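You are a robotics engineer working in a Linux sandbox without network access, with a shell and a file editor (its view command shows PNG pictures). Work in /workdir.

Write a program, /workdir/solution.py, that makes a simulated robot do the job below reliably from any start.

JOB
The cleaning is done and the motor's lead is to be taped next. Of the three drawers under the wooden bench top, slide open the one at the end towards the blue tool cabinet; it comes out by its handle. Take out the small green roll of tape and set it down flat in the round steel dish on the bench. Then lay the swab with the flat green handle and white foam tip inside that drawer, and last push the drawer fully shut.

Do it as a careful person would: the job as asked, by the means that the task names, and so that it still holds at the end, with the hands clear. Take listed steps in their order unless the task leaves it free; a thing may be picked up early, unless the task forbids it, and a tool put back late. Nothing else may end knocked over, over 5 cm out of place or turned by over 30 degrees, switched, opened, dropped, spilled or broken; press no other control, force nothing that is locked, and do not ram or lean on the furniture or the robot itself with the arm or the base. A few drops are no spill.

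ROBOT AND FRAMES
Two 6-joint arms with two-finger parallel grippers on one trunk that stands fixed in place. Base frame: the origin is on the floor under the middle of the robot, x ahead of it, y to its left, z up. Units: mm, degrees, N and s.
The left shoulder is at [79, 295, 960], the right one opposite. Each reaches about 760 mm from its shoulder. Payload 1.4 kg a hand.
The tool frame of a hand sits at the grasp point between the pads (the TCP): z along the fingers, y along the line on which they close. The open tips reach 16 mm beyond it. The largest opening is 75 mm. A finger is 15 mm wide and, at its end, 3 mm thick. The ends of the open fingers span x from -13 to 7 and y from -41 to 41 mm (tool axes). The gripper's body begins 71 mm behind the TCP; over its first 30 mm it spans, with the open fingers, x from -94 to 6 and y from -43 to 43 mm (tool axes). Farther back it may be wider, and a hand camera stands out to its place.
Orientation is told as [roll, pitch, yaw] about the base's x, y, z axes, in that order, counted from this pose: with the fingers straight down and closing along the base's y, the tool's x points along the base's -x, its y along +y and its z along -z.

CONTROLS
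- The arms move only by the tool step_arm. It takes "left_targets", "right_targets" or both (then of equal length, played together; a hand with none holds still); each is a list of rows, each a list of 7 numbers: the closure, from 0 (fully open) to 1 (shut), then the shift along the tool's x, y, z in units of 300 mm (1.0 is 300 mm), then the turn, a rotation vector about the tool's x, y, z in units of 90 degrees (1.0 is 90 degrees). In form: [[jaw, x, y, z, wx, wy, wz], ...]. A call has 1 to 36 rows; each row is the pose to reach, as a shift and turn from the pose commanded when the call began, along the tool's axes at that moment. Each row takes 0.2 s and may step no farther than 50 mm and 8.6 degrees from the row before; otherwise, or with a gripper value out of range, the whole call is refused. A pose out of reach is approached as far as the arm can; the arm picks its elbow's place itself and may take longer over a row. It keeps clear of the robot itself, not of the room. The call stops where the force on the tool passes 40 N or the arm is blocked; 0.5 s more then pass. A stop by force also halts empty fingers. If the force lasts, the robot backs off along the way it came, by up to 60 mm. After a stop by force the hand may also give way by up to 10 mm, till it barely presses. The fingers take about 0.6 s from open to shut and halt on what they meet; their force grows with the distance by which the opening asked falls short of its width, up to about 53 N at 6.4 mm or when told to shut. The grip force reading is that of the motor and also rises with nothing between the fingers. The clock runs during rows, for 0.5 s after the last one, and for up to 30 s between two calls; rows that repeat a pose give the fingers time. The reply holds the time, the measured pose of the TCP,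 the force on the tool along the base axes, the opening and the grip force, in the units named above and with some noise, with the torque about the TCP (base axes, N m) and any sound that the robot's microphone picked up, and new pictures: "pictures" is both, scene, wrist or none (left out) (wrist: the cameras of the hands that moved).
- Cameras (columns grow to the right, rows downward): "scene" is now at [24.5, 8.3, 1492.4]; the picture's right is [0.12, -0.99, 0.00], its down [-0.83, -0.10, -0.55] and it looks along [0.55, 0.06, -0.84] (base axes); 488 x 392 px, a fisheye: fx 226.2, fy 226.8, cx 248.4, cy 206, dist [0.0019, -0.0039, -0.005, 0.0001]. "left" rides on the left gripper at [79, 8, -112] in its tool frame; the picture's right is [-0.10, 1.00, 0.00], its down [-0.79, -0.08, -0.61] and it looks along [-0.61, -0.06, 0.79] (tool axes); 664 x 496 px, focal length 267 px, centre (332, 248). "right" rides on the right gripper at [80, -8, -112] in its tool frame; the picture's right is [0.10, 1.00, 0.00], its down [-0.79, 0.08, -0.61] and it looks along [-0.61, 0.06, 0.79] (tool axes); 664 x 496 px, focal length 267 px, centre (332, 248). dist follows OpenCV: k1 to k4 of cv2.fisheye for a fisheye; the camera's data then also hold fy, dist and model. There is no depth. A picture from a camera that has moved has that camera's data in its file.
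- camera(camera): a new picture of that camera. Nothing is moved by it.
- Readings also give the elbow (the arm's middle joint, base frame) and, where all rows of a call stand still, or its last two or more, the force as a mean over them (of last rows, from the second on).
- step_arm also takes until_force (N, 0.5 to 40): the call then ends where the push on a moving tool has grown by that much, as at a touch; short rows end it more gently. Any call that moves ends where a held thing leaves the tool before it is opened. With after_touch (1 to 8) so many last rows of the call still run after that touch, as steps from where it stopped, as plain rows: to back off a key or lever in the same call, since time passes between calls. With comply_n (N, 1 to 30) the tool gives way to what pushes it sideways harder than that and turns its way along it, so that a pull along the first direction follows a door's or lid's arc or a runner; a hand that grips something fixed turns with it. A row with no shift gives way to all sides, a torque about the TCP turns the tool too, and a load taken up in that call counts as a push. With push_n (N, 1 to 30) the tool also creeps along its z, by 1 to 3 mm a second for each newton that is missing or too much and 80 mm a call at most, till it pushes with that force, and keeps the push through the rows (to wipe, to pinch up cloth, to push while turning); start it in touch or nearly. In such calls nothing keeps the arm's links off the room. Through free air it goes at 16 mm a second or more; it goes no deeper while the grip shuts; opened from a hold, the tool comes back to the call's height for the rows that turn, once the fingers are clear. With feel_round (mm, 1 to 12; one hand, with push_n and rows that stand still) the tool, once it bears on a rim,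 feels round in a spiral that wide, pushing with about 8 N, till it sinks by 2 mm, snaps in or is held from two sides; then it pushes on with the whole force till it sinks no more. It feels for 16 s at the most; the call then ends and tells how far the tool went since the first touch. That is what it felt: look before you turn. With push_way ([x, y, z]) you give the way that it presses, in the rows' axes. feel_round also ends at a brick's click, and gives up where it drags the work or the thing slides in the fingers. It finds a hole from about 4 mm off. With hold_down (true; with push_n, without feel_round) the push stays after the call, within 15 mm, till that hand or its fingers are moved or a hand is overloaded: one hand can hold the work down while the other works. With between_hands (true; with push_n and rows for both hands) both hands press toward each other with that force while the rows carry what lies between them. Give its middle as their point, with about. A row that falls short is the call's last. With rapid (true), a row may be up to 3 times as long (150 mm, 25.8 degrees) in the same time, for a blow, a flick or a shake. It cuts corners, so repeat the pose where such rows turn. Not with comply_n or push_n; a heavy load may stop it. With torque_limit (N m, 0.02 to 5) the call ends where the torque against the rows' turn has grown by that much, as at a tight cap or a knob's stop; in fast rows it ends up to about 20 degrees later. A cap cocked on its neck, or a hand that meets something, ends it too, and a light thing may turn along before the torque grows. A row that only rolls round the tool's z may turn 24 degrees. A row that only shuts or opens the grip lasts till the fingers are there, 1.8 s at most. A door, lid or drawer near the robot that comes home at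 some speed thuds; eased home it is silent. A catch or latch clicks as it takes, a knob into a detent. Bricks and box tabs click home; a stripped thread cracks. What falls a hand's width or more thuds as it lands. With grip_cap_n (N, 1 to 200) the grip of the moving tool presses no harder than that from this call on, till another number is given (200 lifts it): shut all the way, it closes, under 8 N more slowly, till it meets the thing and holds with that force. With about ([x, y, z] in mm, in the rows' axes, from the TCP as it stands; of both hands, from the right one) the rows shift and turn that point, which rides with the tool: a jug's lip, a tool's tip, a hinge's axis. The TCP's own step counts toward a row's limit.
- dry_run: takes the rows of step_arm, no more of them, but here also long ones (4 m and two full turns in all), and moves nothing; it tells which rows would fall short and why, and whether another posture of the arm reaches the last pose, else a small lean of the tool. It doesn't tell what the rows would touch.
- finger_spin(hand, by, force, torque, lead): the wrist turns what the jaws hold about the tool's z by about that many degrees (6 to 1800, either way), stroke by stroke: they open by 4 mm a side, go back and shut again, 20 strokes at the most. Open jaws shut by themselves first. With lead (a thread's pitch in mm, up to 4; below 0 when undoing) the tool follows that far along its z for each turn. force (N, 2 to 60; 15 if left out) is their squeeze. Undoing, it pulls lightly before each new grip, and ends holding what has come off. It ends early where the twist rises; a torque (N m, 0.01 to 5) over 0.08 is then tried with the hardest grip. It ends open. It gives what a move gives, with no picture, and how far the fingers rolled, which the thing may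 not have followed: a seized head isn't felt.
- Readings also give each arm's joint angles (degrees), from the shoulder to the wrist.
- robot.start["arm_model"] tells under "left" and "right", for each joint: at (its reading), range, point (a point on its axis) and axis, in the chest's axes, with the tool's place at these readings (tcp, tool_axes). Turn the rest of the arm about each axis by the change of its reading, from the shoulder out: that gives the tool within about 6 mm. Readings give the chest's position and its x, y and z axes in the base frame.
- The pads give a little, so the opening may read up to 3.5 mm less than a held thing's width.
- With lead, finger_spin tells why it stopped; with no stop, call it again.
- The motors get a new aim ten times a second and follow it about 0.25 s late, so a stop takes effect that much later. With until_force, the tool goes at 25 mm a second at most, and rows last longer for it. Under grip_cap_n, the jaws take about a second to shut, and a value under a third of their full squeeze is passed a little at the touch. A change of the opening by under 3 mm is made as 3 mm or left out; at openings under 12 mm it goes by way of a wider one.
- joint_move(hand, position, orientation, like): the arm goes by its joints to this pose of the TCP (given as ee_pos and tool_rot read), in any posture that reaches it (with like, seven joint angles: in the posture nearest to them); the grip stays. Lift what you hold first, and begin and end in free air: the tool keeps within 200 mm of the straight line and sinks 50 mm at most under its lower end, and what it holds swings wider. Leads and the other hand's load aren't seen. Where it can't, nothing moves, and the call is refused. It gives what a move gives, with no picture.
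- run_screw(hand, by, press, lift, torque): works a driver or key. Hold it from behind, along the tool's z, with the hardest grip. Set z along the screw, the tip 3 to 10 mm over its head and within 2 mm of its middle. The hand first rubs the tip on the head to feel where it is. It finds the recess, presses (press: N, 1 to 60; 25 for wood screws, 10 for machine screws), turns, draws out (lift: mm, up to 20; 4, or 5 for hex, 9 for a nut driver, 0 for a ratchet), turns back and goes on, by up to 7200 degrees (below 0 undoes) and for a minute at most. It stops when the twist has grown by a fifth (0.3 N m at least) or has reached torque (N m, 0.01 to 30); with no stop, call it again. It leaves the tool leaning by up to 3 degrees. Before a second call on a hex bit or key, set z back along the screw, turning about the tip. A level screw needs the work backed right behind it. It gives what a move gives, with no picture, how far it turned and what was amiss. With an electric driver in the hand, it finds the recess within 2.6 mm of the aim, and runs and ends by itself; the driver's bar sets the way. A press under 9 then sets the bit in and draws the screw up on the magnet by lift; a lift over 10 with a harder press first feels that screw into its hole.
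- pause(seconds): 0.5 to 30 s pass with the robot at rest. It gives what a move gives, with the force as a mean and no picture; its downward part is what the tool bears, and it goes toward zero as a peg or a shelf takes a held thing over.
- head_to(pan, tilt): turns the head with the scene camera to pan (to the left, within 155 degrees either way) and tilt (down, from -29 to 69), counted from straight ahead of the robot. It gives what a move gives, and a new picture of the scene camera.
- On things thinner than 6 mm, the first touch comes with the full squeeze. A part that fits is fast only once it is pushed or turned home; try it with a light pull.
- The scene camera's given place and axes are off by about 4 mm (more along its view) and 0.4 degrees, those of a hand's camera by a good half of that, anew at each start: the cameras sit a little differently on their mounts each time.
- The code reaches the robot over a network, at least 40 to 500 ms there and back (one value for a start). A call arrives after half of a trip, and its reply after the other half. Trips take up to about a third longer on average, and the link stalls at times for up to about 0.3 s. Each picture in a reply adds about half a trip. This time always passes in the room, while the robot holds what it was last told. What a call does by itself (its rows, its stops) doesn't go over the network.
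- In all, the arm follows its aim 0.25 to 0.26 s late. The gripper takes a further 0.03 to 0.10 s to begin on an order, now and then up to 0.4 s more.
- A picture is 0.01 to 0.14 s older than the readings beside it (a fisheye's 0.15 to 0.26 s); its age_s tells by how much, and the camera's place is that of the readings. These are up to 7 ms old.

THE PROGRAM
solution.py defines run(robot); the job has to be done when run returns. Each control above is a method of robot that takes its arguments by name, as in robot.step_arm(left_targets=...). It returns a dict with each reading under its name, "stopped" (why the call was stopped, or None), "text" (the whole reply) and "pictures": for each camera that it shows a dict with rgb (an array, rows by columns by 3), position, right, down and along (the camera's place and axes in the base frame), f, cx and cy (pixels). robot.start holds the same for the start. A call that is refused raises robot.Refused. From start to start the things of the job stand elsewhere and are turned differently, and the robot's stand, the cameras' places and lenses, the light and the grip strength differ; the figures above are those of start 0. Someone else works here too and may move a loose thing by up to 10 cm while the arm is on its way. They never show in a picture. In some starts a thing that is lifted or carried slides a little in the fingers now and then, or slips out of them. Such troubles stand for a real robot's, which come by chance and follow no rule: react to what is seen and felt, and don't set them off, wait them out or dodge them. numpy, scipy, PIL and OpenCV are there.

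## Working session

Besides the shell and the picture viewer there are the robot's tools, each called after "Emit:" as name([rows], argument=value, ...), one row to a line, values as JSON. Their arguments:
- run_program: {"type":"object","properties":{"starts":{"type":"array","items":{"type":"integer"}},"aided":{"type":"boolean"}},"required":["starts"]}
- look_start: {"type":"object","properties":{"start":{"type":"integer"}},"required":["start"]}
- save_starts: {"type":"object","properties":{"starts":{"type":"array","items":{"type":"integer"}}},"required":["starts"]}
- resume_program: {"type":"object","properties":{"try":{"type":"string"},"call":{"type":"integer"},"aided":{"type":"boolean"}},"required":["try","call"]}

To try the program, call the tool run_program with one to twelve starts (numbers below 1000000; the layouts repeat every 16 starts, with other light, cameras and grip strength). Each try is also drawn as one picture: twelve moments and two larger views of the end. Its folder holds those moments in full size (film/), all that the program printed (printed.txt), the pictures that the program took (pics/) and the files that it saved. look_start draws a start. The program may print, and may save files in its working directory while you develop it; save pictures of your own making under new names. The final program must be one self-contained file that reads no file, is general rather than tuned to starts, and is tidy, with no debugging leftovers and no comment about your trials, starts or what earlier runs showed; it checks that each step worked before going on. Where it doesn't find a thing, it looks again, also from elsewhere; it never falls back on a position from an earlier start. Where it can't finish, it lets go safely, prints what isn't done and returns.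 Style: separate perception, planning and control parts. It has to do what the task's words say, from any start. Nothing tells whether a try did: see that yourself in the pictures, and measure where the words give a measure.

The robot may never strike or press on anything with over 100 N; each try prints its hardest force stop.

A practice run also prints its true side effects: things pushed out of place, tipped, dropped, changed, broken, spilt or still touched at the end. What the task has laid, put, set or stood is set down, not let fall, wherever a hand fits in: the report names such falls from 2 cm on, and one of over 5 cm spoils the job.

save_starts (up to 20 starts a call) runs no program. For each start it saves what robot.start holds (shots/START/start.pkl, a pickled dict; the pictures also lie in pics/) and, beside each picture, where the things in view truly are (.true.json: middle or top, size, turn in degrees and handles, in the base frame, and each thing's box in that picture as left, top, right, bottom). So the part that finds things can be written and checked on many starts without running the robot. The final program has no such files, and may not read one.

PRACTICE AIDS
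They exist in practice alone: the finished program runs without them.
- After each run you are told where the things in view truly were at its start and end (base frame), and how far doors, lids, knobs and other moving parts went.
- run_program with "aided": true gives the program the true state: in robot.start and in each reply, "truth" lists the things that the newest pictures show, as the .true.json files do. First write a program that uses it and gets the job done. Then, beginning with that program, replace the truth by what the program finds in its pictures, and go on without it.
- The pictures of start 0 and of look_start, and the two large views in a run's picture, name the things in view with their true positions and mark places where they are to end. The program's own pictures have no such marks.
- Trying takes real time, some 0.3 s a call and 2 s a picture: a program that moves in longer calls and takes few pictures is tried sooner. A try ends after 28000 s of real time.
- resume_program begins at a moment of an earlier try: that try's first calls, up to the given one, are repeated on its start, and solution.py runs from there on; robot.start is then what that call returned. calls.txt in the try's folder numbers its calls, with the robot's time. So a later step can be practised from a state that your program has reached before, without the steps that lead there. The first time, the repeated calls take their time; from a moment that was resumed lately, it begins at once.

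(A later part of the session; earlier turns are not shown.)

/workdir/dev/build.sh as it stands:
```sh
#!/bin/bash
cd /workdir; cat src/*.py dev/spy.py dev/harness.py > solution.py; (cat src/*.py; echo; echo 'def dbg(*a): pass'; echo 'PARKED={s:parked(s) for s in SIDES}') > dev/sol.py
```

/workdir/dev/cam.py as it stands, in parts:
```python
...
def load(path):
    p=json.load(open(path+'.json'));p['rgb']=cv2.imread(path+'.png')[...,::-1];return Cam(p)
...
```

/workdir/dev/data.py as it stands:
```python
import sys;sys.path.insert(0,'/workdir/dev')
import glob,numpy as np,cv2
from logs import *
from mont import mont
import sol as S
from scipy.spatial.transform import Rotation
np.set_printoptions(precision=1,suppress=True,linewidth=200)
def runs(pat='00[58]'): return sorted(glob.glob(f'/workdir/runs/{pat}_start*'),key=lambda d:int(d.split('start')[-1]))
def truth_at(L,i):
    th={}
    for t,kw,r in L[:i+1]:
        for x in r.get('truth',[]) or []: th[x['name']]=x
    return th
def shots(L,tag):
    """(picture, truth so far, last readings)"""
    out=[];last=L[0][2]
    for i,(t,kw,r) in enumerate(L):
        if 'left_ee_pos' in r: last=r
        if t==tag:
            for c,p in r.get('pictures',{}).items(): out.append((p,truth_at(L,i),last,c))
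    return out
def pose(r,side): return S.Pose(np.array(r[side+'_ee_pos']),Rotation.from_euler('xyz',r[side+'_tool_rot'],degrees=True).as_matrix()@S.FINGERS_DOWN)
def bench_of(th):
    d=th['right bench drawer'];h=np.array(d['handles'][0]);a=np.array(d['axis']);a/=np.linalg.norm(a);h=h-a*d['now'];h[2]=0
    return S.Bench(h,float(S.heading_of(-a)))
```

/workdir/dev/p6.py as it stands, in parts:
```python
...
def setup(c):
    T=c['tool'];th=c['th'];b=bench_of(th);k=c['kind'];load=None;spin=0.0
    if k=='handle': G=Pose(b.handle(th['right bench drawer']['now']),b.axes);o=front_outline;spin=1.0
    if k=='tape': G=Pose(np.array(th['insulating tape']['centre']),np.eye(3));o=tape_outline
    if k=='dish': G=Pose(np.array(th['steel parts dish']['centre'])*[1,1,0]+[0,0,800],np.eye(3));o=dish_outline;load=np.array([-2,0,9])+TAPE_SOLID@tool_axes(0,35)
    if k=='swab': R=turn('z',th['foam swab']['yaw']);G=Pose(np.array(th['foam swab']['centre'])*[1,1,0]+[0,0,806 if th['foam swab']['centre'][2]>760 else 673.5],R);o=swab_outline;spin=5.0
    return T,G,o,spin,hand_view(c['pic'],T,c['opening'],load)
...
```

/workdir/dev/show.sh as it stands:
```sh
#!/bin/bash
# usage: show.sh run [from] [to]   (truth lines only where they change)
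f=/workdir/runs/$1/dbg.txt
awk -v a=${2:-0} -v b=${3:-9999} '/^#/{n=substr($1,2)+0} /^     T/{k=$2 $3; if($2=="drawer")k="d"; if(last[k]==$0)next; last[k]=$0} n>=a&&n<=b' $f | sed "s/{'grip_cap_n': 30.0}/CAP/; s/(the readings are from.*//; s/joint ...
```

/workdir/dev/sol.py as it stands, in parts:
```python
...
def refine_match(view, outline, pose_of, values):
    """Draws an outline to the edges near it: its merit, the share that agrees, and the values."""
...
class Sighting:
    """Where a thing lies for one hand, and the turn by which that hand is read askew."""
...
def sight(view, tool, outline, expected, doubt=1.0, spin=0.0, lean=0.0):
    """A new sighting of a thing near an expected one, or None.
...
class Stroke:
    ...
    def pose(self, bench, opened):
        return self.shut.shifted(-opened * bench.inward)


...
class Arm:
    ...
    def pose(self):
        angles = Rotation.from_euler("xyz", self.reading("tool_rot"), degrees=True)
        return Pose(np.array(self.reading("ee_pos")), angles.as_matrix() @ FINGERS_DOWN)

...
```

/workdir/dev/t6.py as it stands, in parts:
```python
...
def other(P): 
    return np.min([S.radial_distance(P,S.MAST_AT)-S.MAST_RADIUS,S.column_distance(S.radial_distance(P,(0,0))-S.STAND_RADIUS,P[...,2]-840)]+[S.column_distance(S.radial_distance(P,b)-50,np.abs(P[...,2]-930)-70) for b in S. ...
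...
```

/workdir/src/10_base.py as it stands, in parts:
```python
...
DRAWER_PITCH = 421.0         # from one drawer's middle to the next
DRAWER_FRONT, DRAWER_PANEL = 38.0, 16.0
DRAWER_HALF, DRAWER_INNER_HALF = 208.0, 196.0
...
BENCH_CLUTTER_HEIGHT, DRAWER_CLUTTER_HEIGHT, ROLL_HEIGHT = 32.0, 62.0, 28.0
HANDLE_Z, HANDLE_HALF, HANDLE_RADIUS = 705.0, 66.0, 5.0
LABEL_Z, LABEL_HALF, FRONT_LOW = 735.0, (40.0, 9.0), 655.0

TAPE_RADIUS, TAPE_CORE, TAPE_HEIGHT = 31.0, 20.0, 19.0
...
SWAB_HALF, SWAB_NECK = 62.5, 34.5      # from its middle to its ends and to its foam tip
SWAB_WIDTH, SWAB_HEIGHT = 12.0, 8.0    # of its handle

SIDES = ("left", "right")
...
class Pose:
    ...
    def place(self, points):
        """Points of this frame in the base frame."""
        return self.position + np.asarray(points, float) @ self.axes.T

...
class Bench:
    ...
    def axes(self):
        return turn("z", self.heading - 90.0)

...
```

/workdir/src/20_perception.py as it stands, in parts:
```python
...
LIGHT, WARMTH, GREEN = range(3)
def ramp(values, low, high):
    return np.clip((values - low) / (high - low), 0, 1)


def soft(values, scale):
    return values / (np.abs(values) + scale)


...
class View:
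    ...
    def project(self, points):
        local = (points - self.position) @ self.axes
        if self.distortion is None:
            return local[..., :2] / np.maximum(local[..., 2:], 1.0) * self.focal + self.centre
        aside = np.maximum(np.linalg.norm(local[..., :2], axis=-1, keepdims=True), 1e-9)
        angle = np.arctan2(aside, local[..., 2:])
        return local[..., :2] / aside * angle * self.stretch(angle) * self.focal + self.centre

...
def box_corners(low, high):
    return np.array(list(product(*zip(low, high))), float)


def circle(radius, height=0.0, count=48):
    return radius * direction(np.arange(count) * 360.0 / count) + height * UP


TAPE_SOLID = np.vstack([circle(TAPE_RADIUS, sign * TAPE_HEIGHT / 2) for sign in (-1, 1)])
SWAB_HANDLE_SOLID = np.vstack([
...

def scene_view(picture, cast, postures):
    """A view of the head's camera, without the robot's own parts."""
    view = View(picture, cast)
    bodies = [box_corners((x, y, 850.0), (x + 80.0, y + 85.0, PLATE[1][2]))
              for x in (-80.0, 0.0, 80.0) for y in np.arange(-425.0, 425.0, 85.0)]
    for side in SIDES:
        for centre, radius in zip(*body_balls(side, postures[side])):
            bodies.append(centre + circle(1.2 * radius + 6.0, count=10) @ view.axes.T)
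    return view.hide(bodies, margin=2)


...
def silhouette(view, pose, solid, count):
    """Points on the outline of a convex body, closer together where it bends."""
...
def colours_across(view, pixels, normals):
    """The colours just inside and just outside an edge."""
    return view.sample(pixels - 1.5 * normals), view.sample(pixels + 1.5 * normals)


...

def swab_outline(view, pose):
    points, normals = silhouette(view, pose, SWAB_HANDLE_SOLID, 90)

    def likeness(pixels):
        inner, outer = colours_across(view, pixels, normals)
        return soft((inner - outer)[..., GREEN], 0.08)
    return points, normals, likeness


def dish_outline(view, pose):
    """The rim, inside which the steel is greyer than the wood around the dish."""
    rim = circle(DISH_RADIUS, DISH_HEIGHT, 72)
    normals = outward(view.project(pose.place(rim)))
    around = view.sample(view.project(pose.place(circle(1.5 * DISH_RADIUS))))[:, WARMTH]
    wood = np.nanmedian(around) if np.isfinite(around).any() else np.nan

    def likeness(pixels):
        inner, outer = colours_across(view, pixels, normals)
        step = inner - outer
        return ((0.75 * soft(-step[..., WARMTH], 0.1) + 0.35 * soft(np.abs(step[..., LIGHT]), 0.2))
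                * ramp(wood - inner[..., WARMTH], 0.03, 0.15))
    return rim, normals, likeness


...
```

View /workdir/v_swab.png

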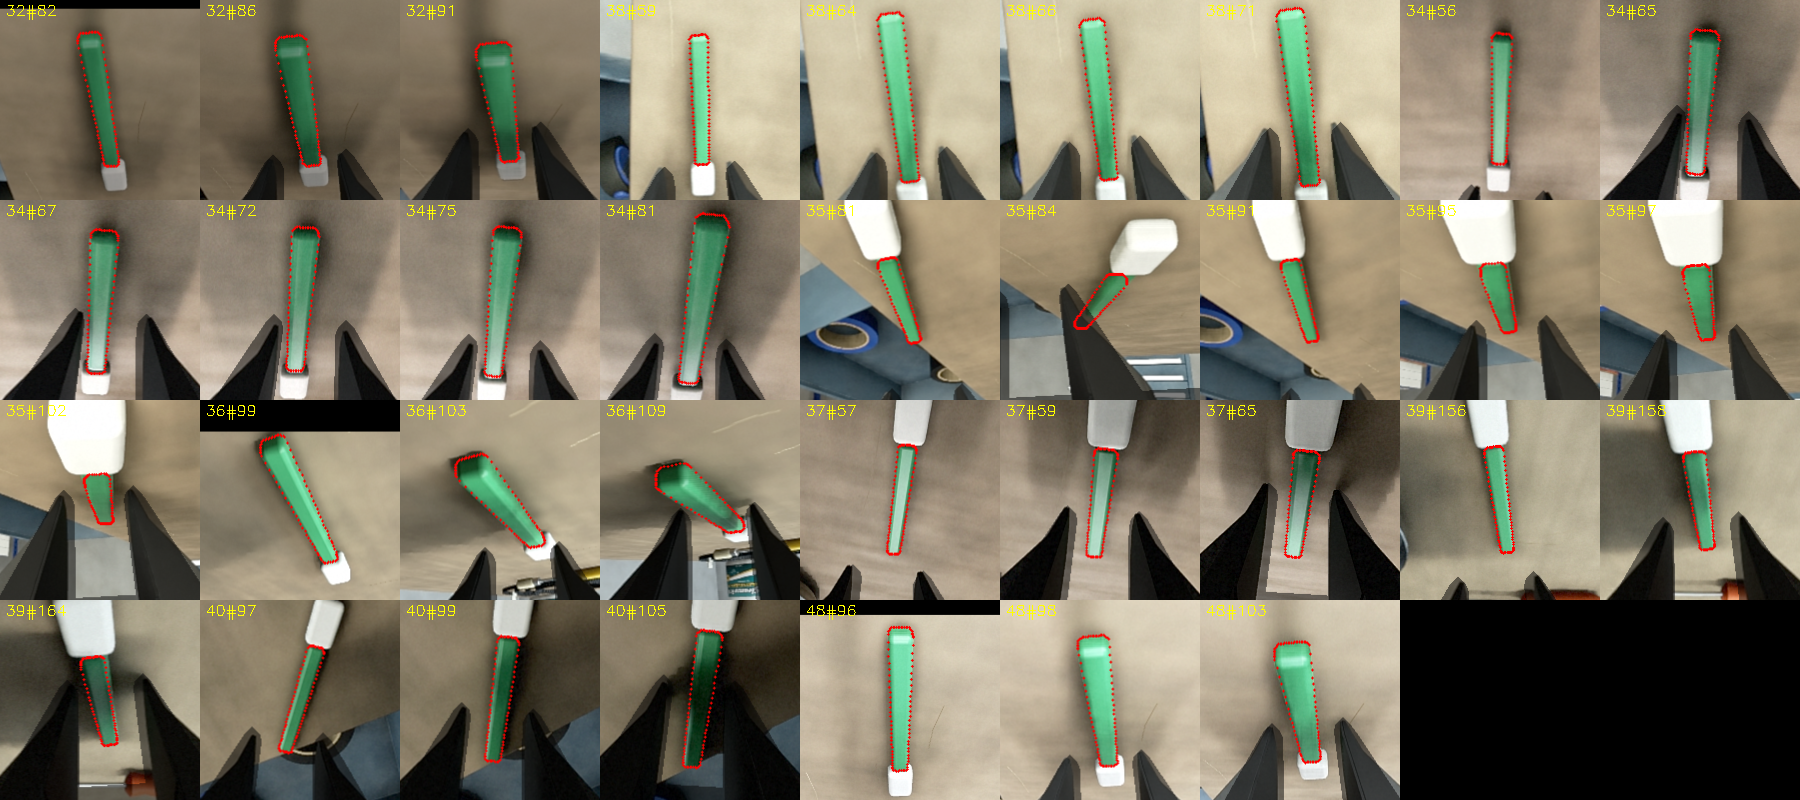

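```bash
cd /workdir && python3 - <<'EOF'
import re
p='src/10_base.py';s=open(p).read()
s=s.replace("DRAWER_FRONT, DRAWER_PANEL = 38.0, 16.0","DRAWER_FRONT, DRAWER_PANEL = 36.5, 17.5")
s=s.replace("HANDLE_Z, HANDLE_HALF, HANDLE_RADIUS = 705.0, 66.0, 5.0","HANDLE_Z, HANDLE_HALF, HANDLE_RADIUS = 705.0, 66.0, 5.5")
s=s.replace("LABEL_Z, LABEL_HALF, FRONT_LOW = 735.0, (40.0, 9.0), 655.0","LABEL_Z, LABEL_HALF, FRONT_LOW = 737.5, (41.0, 10.0), 659.5")
s=s.replace("SWAB_WIDTH, SWAB_HEIGHT = 12.0, 8.0    # of its handle","SWAB_WIDTH, SWAB_HEIGHT = 12.0, 8.0    # of its handle\nFOAM_WIDTH, FOAM_HEIGHT = 20.0, 14.0")
open(p,'w').write(s)
p='src/20_perception.py';s=open(p).read()
a=s.index("TAPE_SOLID = ");b=s.index("def scene_view")
s=s[:a]+'''def bevelled_bar(start, end, width, height, bevel):
    low, high = np.array([start, -width / 2, -height / 2]), np.array([end, width / 2, height / 2])
    return np.vstack([box_corners(low + cut, high - cut) for cut in bevel * (1 - np.eye(3))])


TAPE_SOLID = np.vstack([circle(TAPE_RADIUS, sign * TAPE_HEIGHT / 2) for sign in (-1, 1)])
SWAB_HANDLE_SOLID = bevelled_bar(-SWAB_HALF, SWAB_NECK, SWAB_WIDTH, SWAB_HEIGHT, 1.8)
SWAB_FOAM_SOLID = bevelled_bar(SWAB_NECK, SWAB_HALF, FOAM_WIDTH, FOAM_HEIGHT, 2.5)


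'''+s[b:]
a=s.index("def swab_outline");b=s.index("def dish_outline")
s=s[:a]+'''def swab_outline(view, pose):
    """The green handle and the white foam tip, as far as the nearer does not hide the other."""
    points, normals = map(np.vstack, zip(silhouette(view, pose, SWAB_HANDLE_SOLID, 80),
                                         silhouette(view, pose, SWAB_FOAM_SOLID, 40)))
    pixels, is_foam = view.project(pose.place(points)), np.arange(len(points)) >= 80
    near = is_foam == ((view.position - pose.position) @ pose.axes[:, 0] > SWAB_NECK)
    shows = near | (((pixels[:, None] - pixels[near]) * normals[near]).sum(-1).max(1) > 1.0)
    points, normals, is_foam = points[shows], normals[shows], is_foam[shows]

    def likeness(pixels):
        inner, outer = colours_across(view, pixels, normals)
        step = inner - outer
        whiter = np.maximum(soft(-step[..., WARMTH], 0.1), soft(-step[..., GREEN], 0.1))
        foam = (0.65 * whiter + 0.35 * soft(step[..., LIGHT], 0.2)) * ramp(inner[..., GREEN], 0.2, 0.1)
        return np.where(is_foam, foam, soft(step[..., GREEN], 0.08))
    return points, normals, likeness


'''+s[b:]
open(p,'w').write(s)
EOF
dev/build.sh; cd dev; export OMP_NUM_THREADS=1; python3 p6.py swab
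```

```text
32#82 l tilt31 h92 m 0.83 q 0.99 skew [ 0.8  1.5 -0.4] d [ 4.2 -2.8 -6.4] zres -2.8 sc 0.9 2.9s
32#86 l tilt30 h26 m 0.82 q 0.99 skew [-0.8  0.8 -0.3] d [ 4.3 -1.4 -6.5] zres -4.7 sc 0.6 2.8s
32#91 l tilt31 h7 m 0.81 q 1.00 skew [ 0.6  0.7 -0.4] d [ 5.3 -2.4 -7.4] zres -5.8 sc 0.1 3.7s
38#59 l tilt2 h89 m 0.71 q 0.90 skew [-0.2 -2.8  0.4] d [-0.9  6.6 -2.5] zres -3.0 sc 0.2 2.1s
38#64 l tilt1 h32 m 0.78 q 1.00 skew [-1.  -8.1  0.5] d [-4.3  6.2 -7. ] zres -7.3 sc 0.1 3.4s
38#66 l tilt0 h31 m 0.79 q 0.99 skew [ 2.4 -6.8  0.4] d [-5.6  3.5 -7. ] zres -7.1 sc 0.3 2.8s
38#71 l tilt0 h9 m 0.78 q 0.98 skew [-5.9  1.1  0.3] d [ 5.3  3.3 -8.3] zres -8.3 sc 0.2 2.9s
34#56 r tilt18 h102 m 0.66 q 0.84 skew [ 3.  -3.8 -0.2] d [14.1 -9.4  7.1] zres 1.8 sc 1.5 1.9s
34#65 r tilt9 h12 m 0.58 q 0.73 skew [-1.1  0.6  0.1] d [ 7.5 -5.2 -2.3] zres -1.8 sc 1.3 2.5s
34#67 r tilt15 h29 m 0.59 q 0.80 skew [ 0.2 -4.1 -0.3] d [21.7 -9.3  9.5] zres 4.6 sc 5.9 2.6s
34#72 r tilt10 h22 m 0.60 q 0.77 skew [-1.4 -0.   0.3] d [ 9.4 -3.  -3.4] zres -3.5 sc 0.3 2.5s
34#75 r tilt15 h30 m 0.62 q 0.79 skew [ 0.6 -2.3  0.2] d [13.5 -3.6  1.7] zres -0.9 sc 0.1 2.6s
34#81 r tilt15 h8 m 0.55 q 0.71 skew [ 0.4 -0.4  0.1] d [ 5.8 -2.2 -3.8] zres -4.3 sc 0.6 3.1s
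35#81 l tilt40 h94 m 0.77 q 0.95 skew [-0.2  0.6  0.5] d [-1.5  4.7  5.1] zres 6.8 sc 0.2 1.8s
35#84 l tilt40 h30 m 0.79 q 0.98 skew [ 1.3 -1.9 -0.7] d [-2.2 -3.2  9.4] zres 3.8 sc 0.3 1.7s
35#91 l tilt40 h95 m 0.77 q 0.95 skew [0.9 0.9 0.4] d [0.1 2.2 4.5] zres 7.1 sc 0.3 1.7s
35#95 l tilt40 h32 m 0.73 q 0.92 skew [-1.1  0.8  0.2] d [-1.6  0.7  5.3] zres 7.7 sc 0.2 2.6s
35#97 l tilt40 h34 m 0.76 q 0.95 skew [ 1.7  0.3 -0. ] d [ 0.9 -1.5  6.5] zres 7.3 sc 0.9 2.3s
35#102 l tilt41 h14 m 0.75 q 0.97 skew [ 2.   0.6 -0.2] d [ 0.9 -2.3  3.6] zres 5.5 sc 0.2 3.1s
36#99 l tilt47 h101 m 0.80 q 0.98 skew [-1.  -1.4 -0.2] d [-0.1 -3.2  3.4] zres -1.1 sc 0.9 1.8s
36#103 l tilt46 h33 m 0.70 q 0.88 skew [-2.7 -1.7 -0. ] d [ 1.  -1.5  5.2] zres -0.4 sc 0.3 2.8s
36#109 l tilt47 h12 m 0.75 q 0.93 skew [-1.  -0.9 -0.1] d [-1.5 -1.   2.7] zres -0.4 sc 0.1 2.9s
37#57 r tilt17 h99 m 0.77 q 0.97 skew [ 0.4  1.9 -0.1] d [2.7 0.1 1.3] zres 3.9 sc 0.1 1.8s
37#59 r tilt15 h34 m 0.75 q 0.96 skew [ 1.9  1.6 -0.2] d [-0.1 -0.8  1.3] zres 3.1 sc 0.3 2.1s
37#65 r tilt15 h10 m 0.72 q 0.94 skew [ 1.1  1.7 -0.4] d [-2.2 -2.4 -0.1] zres 1.9 sc 0.2 2.2s
39#156 l tilt21 h99 m 0.74 q 0.98 skew [0.4 3.2 0.4] d [4.6 1.  4.3] zres 9.6 sc 0.5 2.0s
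39#158 l tilt20 h40 m 0.72 q 0.95 skew [0.  2.9 0.7] d [3.1 3.1 3. ] zres 7.5 sc 0.5 2.0s
39#164 l tilt20 h10 m 0.61 q 0.81 skew [-2.3  2.7  0.4] d [0.7 1.7 1.1] zres 5.3 sc 0.2 2.9s
40#97 r tilt3 h96 m 0.81 q 0.98 skew [-3.1  0.5 -1.7] d [ 4.7 11.4  2. ] zres 2.1 sc 0.2 1.7s
40#99 r tilt0 h44 m 0.76 q 0.92 skew [-2.4 -2.5 -1.9] d [-7.1  1.  -0. ] zres -0.0 sc 1.6 1.8s
40#105 r tilt0 h9 m 0.76 q 0.94 skew [-2.3  2.4 -2.1] d [-2.2  3.2 -2.8] zres -2.7 sc 2.1 2.7s
48#96 l tilt31 h93 m 0.72 q 0.90 skew [ 0.6  4.5 -0.4] d [ 9.  -0.9 -5.6] zres 4.9 sc 13.6 2.7s
48#98 l tilt30 h30 m 0.81 q 1.00 skew [ 0.2  0.3 -0.6] d [-2.7 -1.2 -2.9] zres -2.3 sc 0.1 1.8s
48#103 l tilt30 h7 m 0.81 q 1.00 skew [-0.8  0.2 -0.5] d [-1.7 -1.  -3.7] zres -3.1 sc 0.1 2.5s
```

View /workdir/v_swab.png

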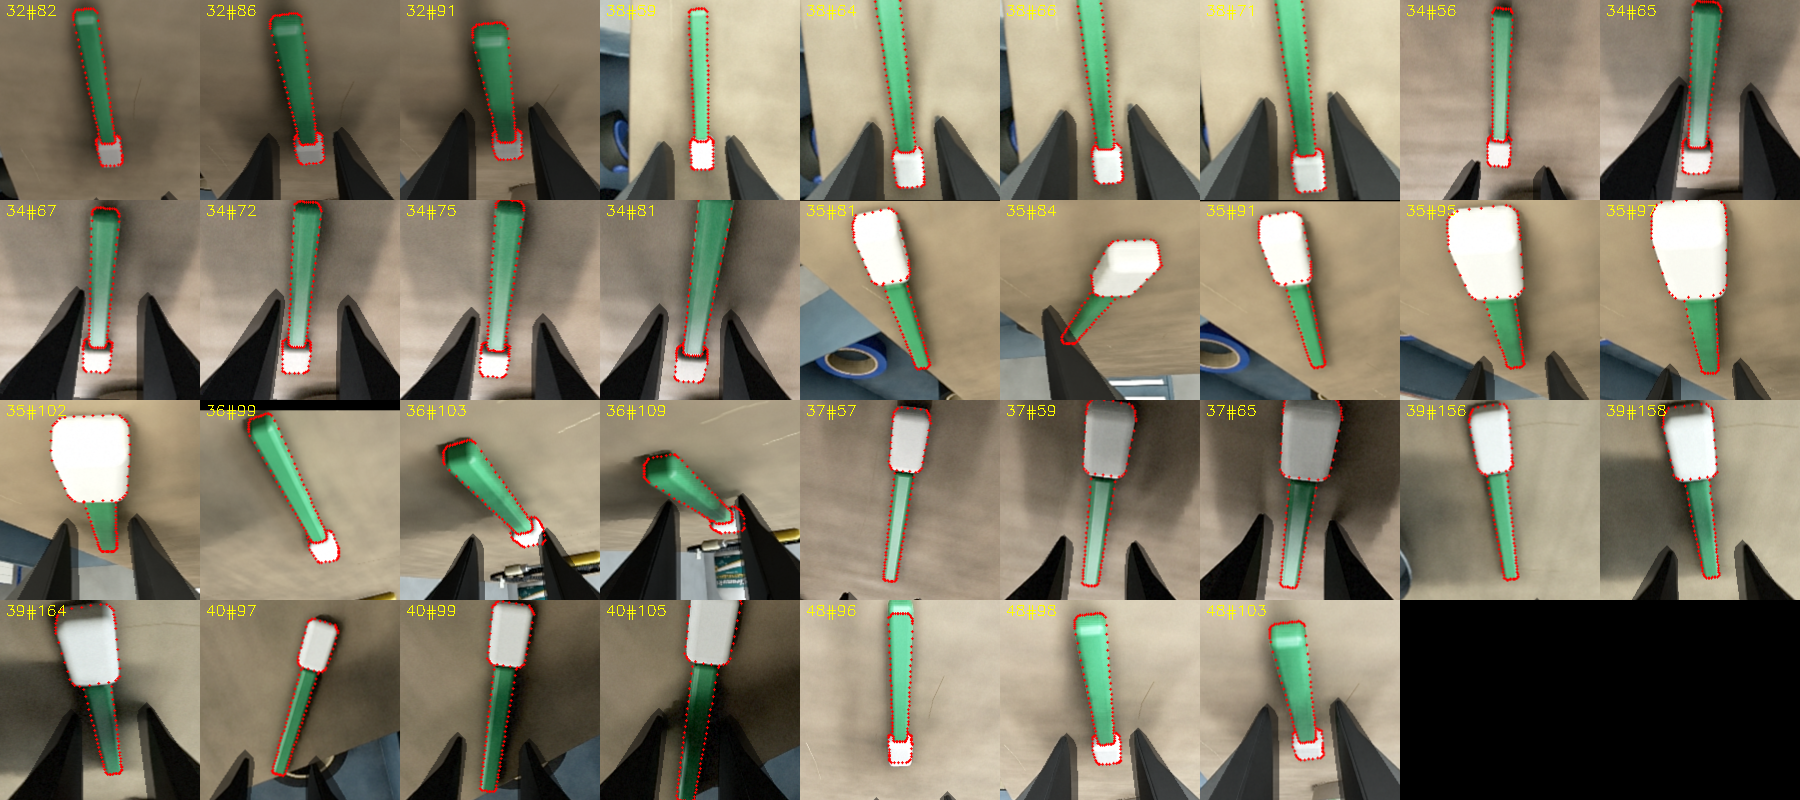

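```bash
cd /workdir/dev && export OMP_NUM_THREADS=1 && cat > c2.py <<'EOF'
"""joint calibration of the swab's dimensions"""
from p6 import *
from scipy.sparse import lil_matrix
C=[c for c in pickle.load(open('/tmp/looks.pkl','rb')) if c['kind']=='swab']
keep={}
ofit=S.fit_outline
def fit(view,o,pose_of,reach):
    v=ofit(view,o,pose_of,reach);keep['x']=(pose_of,v);return v
S.fit_outline=fit
H0,F0=S.SWAB_HANDLE_SOLID.copy(),S.SWAB_FOAM_SOLID.copy()
# p: half, neck, w, h, fw, fh, foam dz, pitch
def warp(pts,foam,p,q):
    x=np.where(foam,np.interp(pts[:,0],[q[1],q[0]],[p[1],p[0]]),np.interp(pts[:,0],[-q[0],q[1]],[-p[0],p[1]]))
    y=pts[:,1]*np.where(foam,p[4]/q[4],p[2]/q[2]);z=(pts[:,2]-q[7]*pts[:,0]/57.3-foam*q[6])*np.where(foam,p[5]/q[5],p[3]/q[3])+foam*p[6]+p[7]*x/57.3
    return np.c_[x,y,z]
p0=np.array([62.5,34.5,12,8,20,14,0,0.]);p=p0.copy()
cases=[]
for c in C:
    T,G,o,spin,view=setup(c);sight(view,T,o,Sighting(G,np.eye(3)),spin=5.0);cases.append([view,*keep['x']])
for it in range(3):
    S.SWAB_HANDLE_SOLID=warp(H0,np.zeros(len(H0),bool),p,p0);S.SWAB_FOAM_SOLID=warp(F0,np.ones(len(F0),bool),p,p0);S.SWAB_NECK=p[1]
    obs=[]
    for cs in cases:
        view,pose_of,v=cs;_,q,v=S.refine_match(view,S.swab_outline,pose_of,v);cs[2]=v
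        P=pose_of(v);pts,n,lk=S.swab_outline(view,P);px=view.project(P.place(pts));off=np.arange(-3,3.1,.25)
        foam=dict(zip(lk.__code__.co_freevars,[x.cell_contents for x in lk.__closure__]))['is_foam']
        sc=lk(px+off[:,None,None]*n);seen=np.isfinite(sc).all(0);sc=np.nan_to_num(sc);good=seen&(sc.max(0)>.3)
        obs.append(((px+off[sc.argmax(0),None]*n)[good],n[good],pts[good],foam[good]))
    def res(x):
        out=[]
        for (view,pose_of,_),(found,n,pts,foam),v in zip(cases,obs,x[8:].reshape(-1,9)):
            out+=[np.arctan(((view.project(pose_of(v).place(warp(pts,foam,x[:8],p)))-found)*n).sum(1)/1.25),v*[1,1,1,2,2,1,1,1,1]]
        return np.concatenate(out)
    sp=lil_matrix((sum(len(o[0])+9 for o in obs),8+9*len(obs)));k=0
    for i,o in enumerate(obs): sp[k:k+len(o[0])+9,:8]=1;sp[k:k+len(o[0])+9,8+9*i:17+9*i]=1;k+=len(o[0])+9
    r=optimize.least_squares(res,np.concatenate([p]+[c[2] for c in cases]),max_nfev=25,jac_sparsity=sp)
    p=r.x[:8];V=r.x[8:].reshape(-1,9)
    for cs,v in zip(cases,V): cs[2]=v
    print(np.round(p,1).tolist(),r.cost,V.mean(0),V.std(0),flush=True)
EOF
time python3 c2.py
```

```text
[61.1, 31.3, 11.6, 10.0, 20.1, 14.0, 1.1, 0.5] 350.18596246615965 [ 0.2 -0.1 -0.1  0.1  0.1  0.1 -0.   0.   0. ] [0.4 0.5 0.2 0.5 0.2 0.6 0.  0.  0.3]
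[61.1, 31.1, 11.6, 10.3, 20.1, 13.9, 1.3, 0.5] 339.7450254732184 [ 0.1 -0.2 -0.1  0.1  0.1  0.1  0.   0.   0. ] [0.5 0.4 0.2 0.5 0.2 0.7 0.  0.  0.3]
[61.1, 31.1, 11.6, 10.3, 20.1, 13.9, 1.2, 0.5] 344.4090143632648 [ 0.2 -0.2 -0.1  0.1  0.1  0.1  0.   0.   0. ] [0.4 0.5 0.2 0.5 0.2 0.7 0.  0.  0.3]
real	2m1.956s
user	1m45.508s
sys	0m16.436s
```

```bash
cd /workdir && grep -h "stopped in\|blocked" runs/01*/dbg.txt | grep -v "force on the tool changed" | cut -c1-400 | head; grep -h "SETBACK" runs/01*/dbg.txt | sort | uniq -c; python3 - <<'EOF'
import pickle
L=pickle.load(open('/workdir/runs/012_start37/log.pkl','rb'))
for t,kw,r in L:
    if r.get('stopped') and 'blocked' in r['stopped']: print(kw['n'],r['stopped']);print(r['text'])
EOF
dev/show.sh 012_start36 8 34 | cut -c1-150
```

```text
#15 t=44.0 l n=4 p=[633.7, 109.7, 712.7] F=[2.0, -1.4, -1.6] o=44.1 g=0.0  stopped in row 4 (left hand): the force on the tool passed its limit at 40 N (the readings are from after the stop); the commanded pose is now the measured one ['stopped in row 4 (left hand): the force on the tool passed its limit at 40 N (the readings are from after the stop); the commanded pose is now the measured one']
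SETBACK the left arm fell short (stopped in row 4 (left hand): the force on the tool passed its limit at 40 N (the readings are from after the stop); the commanded pose is now the measured one)
#26 t=75.9 r n=3 p=[620.8, 128.0, 702.4] F=[-0.7, -1.3, 0.8] o=44.1 g=0.0  stopped in row 3 (right hand): the force on the tool passed its limit at 40 N (the readings are from after the stop); the commanded pose is now the measured one ['stopped in row 3 (right hand): the force on the tool passed its limit at 40 N (the readings are from after the stop); the commanded pose is now the measured one']
SETBACK the right arm fell short (stopped in row 3 (right hand): the force on the tool passed its limit at 40 N (the readings are from after the stop); the commanded pose is now the measured one)
#121 t=270.7 r n=1 p=[628.2, 123.9, 697.7] F=[1.2, 1.1, 0.9] o=44.4 g=0.0  stopped in row 1 (right hand): the force on the tool passed its limit at 40 N (the readings are from after the stop); the commanded pose is now the measured one ['stopped in row 1 (right hand): the force on the tool passed its limit at 40 N (the readings are from after the stop); the commanded pose is now the measured one']
SETBACK the right arm fell short (stopped in row 1 (right hand): the force on the tool passed its limit at 40 N (the readings are from after the stop); the commanded pose is now the measured one)
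#131 t=302.4 r n=1 p=[624.8, 125.8, 700.2] F=[1.3, 0.2, -0.6] o=44.4 g=0.1  stopped in row 1 (right hand): the force on the tool passed its limit at 40 N (the readings are from after the stop); the commanded pose is now the measured one ['stopped in row 1 (right hand): the force on the tool passed its limit at 40 N (the readings are from after the stop); the commanded pose is now the measured one'
SETBACK the right arm fell short (stopped in row 1 (right hand): the force on the tool passed its limit at 40 N (the readings are from after the stop); the commanded pose is now the measured one)
#144 t=337.8 r n=1 p=[624.6, 125.2, 693.7] F=[1.6, 0.9, -0.4] o=44.4 g=0.1  stopped in row 1 (right hand): the force on the tool passed its limit at 40 N (the readings are from after the stop); the commanded pose is now the measured one ['stopped in row 1 (right hand): the force on the tool passed its limit at 40 N (the readings are from after the stop); the commanded pose is now the measured one'
SETBACK the right arm fell short (stopped in row 1 (right hand): the force on the tool passed its limit at 40 N (the readings are from after the stop); the commanded pose is now the measured one)
     10 SETBACK it did not hold
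      9 SETBACK no arm can bring the tape to its place
      2 SETBACK the drawer's handle is not where it should be
      1 SETBACK the fingers came down beside the tape
      1 SETBACK the left arm fell short (stopped in row 4 (left hand): the force on the tool passed its limit at 40 N (the readings are from after the stop); the commanded pose is now the measured one)
      1 SETBACK the left arm was stopped on its way
      4 SETBACK the right arm fell short (stopped in row 1 (right hand): the force on the tool passed its limit at 40 N (the readings are from after the stop); the commanded pose is now the measured one)
      1 SETBACK the right arm fell short (stopped in row 3 (right hand): the force on the tool passed its limit at 40 N (the readings are from after the stop); the commanded pose is now the measured one)
      1 SETBACK the swab is not where it was
      4 SETBACK the tape is not where it was
91 stopped in row 27 (left hand): the arm was blocked; the commanded pose is now the measured one
time_s: 245.9
left_ee_pos: [-119.3, 515.7, 1004.1]
left_tool_rot: [-0.1, -5.7, 129.6]
left_wrist_force: [-0.5, 0.5, 0.2]
left_ft_torque: [0.03, 0.01, -0.01]
left_opening: 0.0
left_finger_force: 43.6
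left_joint angles: [-129.8, 6.4, 0.0, 91.7, 76.2, 89.9, -0.2]
left_elbow: [28.1, 337.9, 1221.8]
right_ee_pos: [-120.8, -519.3, 1004.4]
right_tool_rot: [0.4, -6.2, -130.0]
right_wrist_force: [0.1, -0.1, 1.3]
right_ft_torque: [0.01, -0.02, 0.0]
right_opening: 23.1
right_finger_force: 0.0
right_joint angles: [-129.7, 6.8, 0.0, 91.1, 76.0, 89.6, 0.2]
right_elbow: [27.0, -339.1, 1222.0]
left joints allow a turn about the tool's z of: [120.0, -120.0]
chest position: [-0.0, -0.1, 960.2]
chest axes: [[1.0, 0.0, 0.0], [0.0, 1.0, 0.0], [0.0, 0.0, 1.0]]
head pan, tilt: [8.7, 55.1]
stops so far: 1
stopped in row 27 (left hand): the arm was blocked; the commanded pose is now the measured one
#8 t=36.4 r n=36 p=[645.9 -39.9 916.5] F=[0.7 -0.9 1.9] o=75.1 g=0.0   
#9 t=38.7 r n=7 p=[579.7 88.3 759.8] F=[-5.1 -3.6 2.7] o=75.1 g=0.1   
#10 t=40.2 r n=3 p=[569.8 87.1 735.9] F=[-2.2 -1.8 4.2] o=75.1 g=0.1   
#11 camera {'camera': 'right'} 
HANDLE 0.42 [-22.9  -5.6  -0.8]
SETBACK the drawer's handle is not where it should be
#12 t=51.7 r n=36 p=[105.8 -624.8 1029.4] F=[1.2 -1.7 1.2] o=75.1 g=0.1   
#13 t=54.1 r n=8 p=[-120.9 -518.5 1003.2] F=[2.2 2.2 -2.9] o=75.1 g=0.1   
#14 t=61.0 l n=22 p=[327.4 206.3 1003.8] F=[0.9 -0.6 0.3] o=75.1 g=0.0   
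#15 t=64.5 l n=13 p=[569.9 104.2 765.0] F=[-6.1 3.8 3.7] o=75.1 g=0.1   
#16 t=65.7 l n=2 p=[564.4 111.5 748.9] F=[-1.9 0.4 2.6] o=75.1 g=0.1   
#17 camera {'camera': 'left'} 
HANDLE 0.42 [ 2.7 -0.4  3.4]
SETBACK the drawer's handle is not where it should be
#18 t=74.3 l n=30 p=[47.3 587.0 1002.7] F=[0.3 2.6 -0.1] o=75.1 g=0.0   
#19 t=76.4 l n=6 p=[-123.7 520.0 1002.3] F=[-3.2 5.7 2.6] o=75.1 g=0.0   
#20 t=83.2 r n=21 p=[336.9 -235.3 1004.6] F=[-5.0 -0.6 -3.0] o=75.1 g=0.0   
#21 t=87.8 r n=19 p=[591.5 90.7 772.0] F=[-4.5 -3.4 3.9] o=75.1 g=0.1   
#22 t=89.3 r n=3 p=[582.6 82.0 743.3] F=[-4.6 -2.8 4.1] o=75.1 g=0.0   
#23 camera {'camera': 'right'} 
HANDLE 0.79 [-6.   0.7 18. ]
#24 t=92.0 r n=3 p=[592.8 111.4 748.8] F=[-4.2 -3.9 1.7] o=44.0 g=0.0   
#25 t=93.2 r n=1 p=[591.0 106.9 741.1] F=[-3.3 -2.1 2.9] o=44.0 g=0.1   
#26 t=94.8 r n=3 p=[595.6 106.8 748.3] F=[-6.3 -4.6 0.8] o=44.0 g=0.0   
#27 t=96.0 r n=1 p=[591.9 109.1 745.3] F=[6.5 3.7 -2.7] o=44.0 g=0.1   
#28 t=97.3 r n=2 p=[603.7 126.8 737.3] F=[-13.2 -9.8 5.5] o=44.0 g=0.1   
#29 t=98.4 r n=1 p=[603.1 125.1 731.7] F=[1.1 0.1 -0.2] o=44.0 g=0.1   
#30 t=100.7 r n=7 p=[611.3 138.0 721.7] F=[-8.8 -6.6 4.5] o=44.0 g=0.0 {'until_force': 16.0}  
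     T drawer -0.0
#31 t=103.3 r n=3 p=[610.2 138.1 717.0] F=[3.0 2.7 0.6] o=10.0 g=27.3 CAP  
#32 t=105.8 r n=8 p=[535.2 60.3 714.3] F=[7.1 7.1 -6.1] o=9.5 g=32.5   
     T drawer 98.1
#33 t=108.2 r n=8 p=[455.9 -20.1 717.1] F=[4.7 4.8 -9.4] o=9.5 g=32.3   
     T drawer 214.2
#34 t=110.2 r n=5 p=[406.2 -70.1 715.7] F=[3.7 2.6 -6.0] o=9.5 g=32.4   
     T drawer 284.0
```

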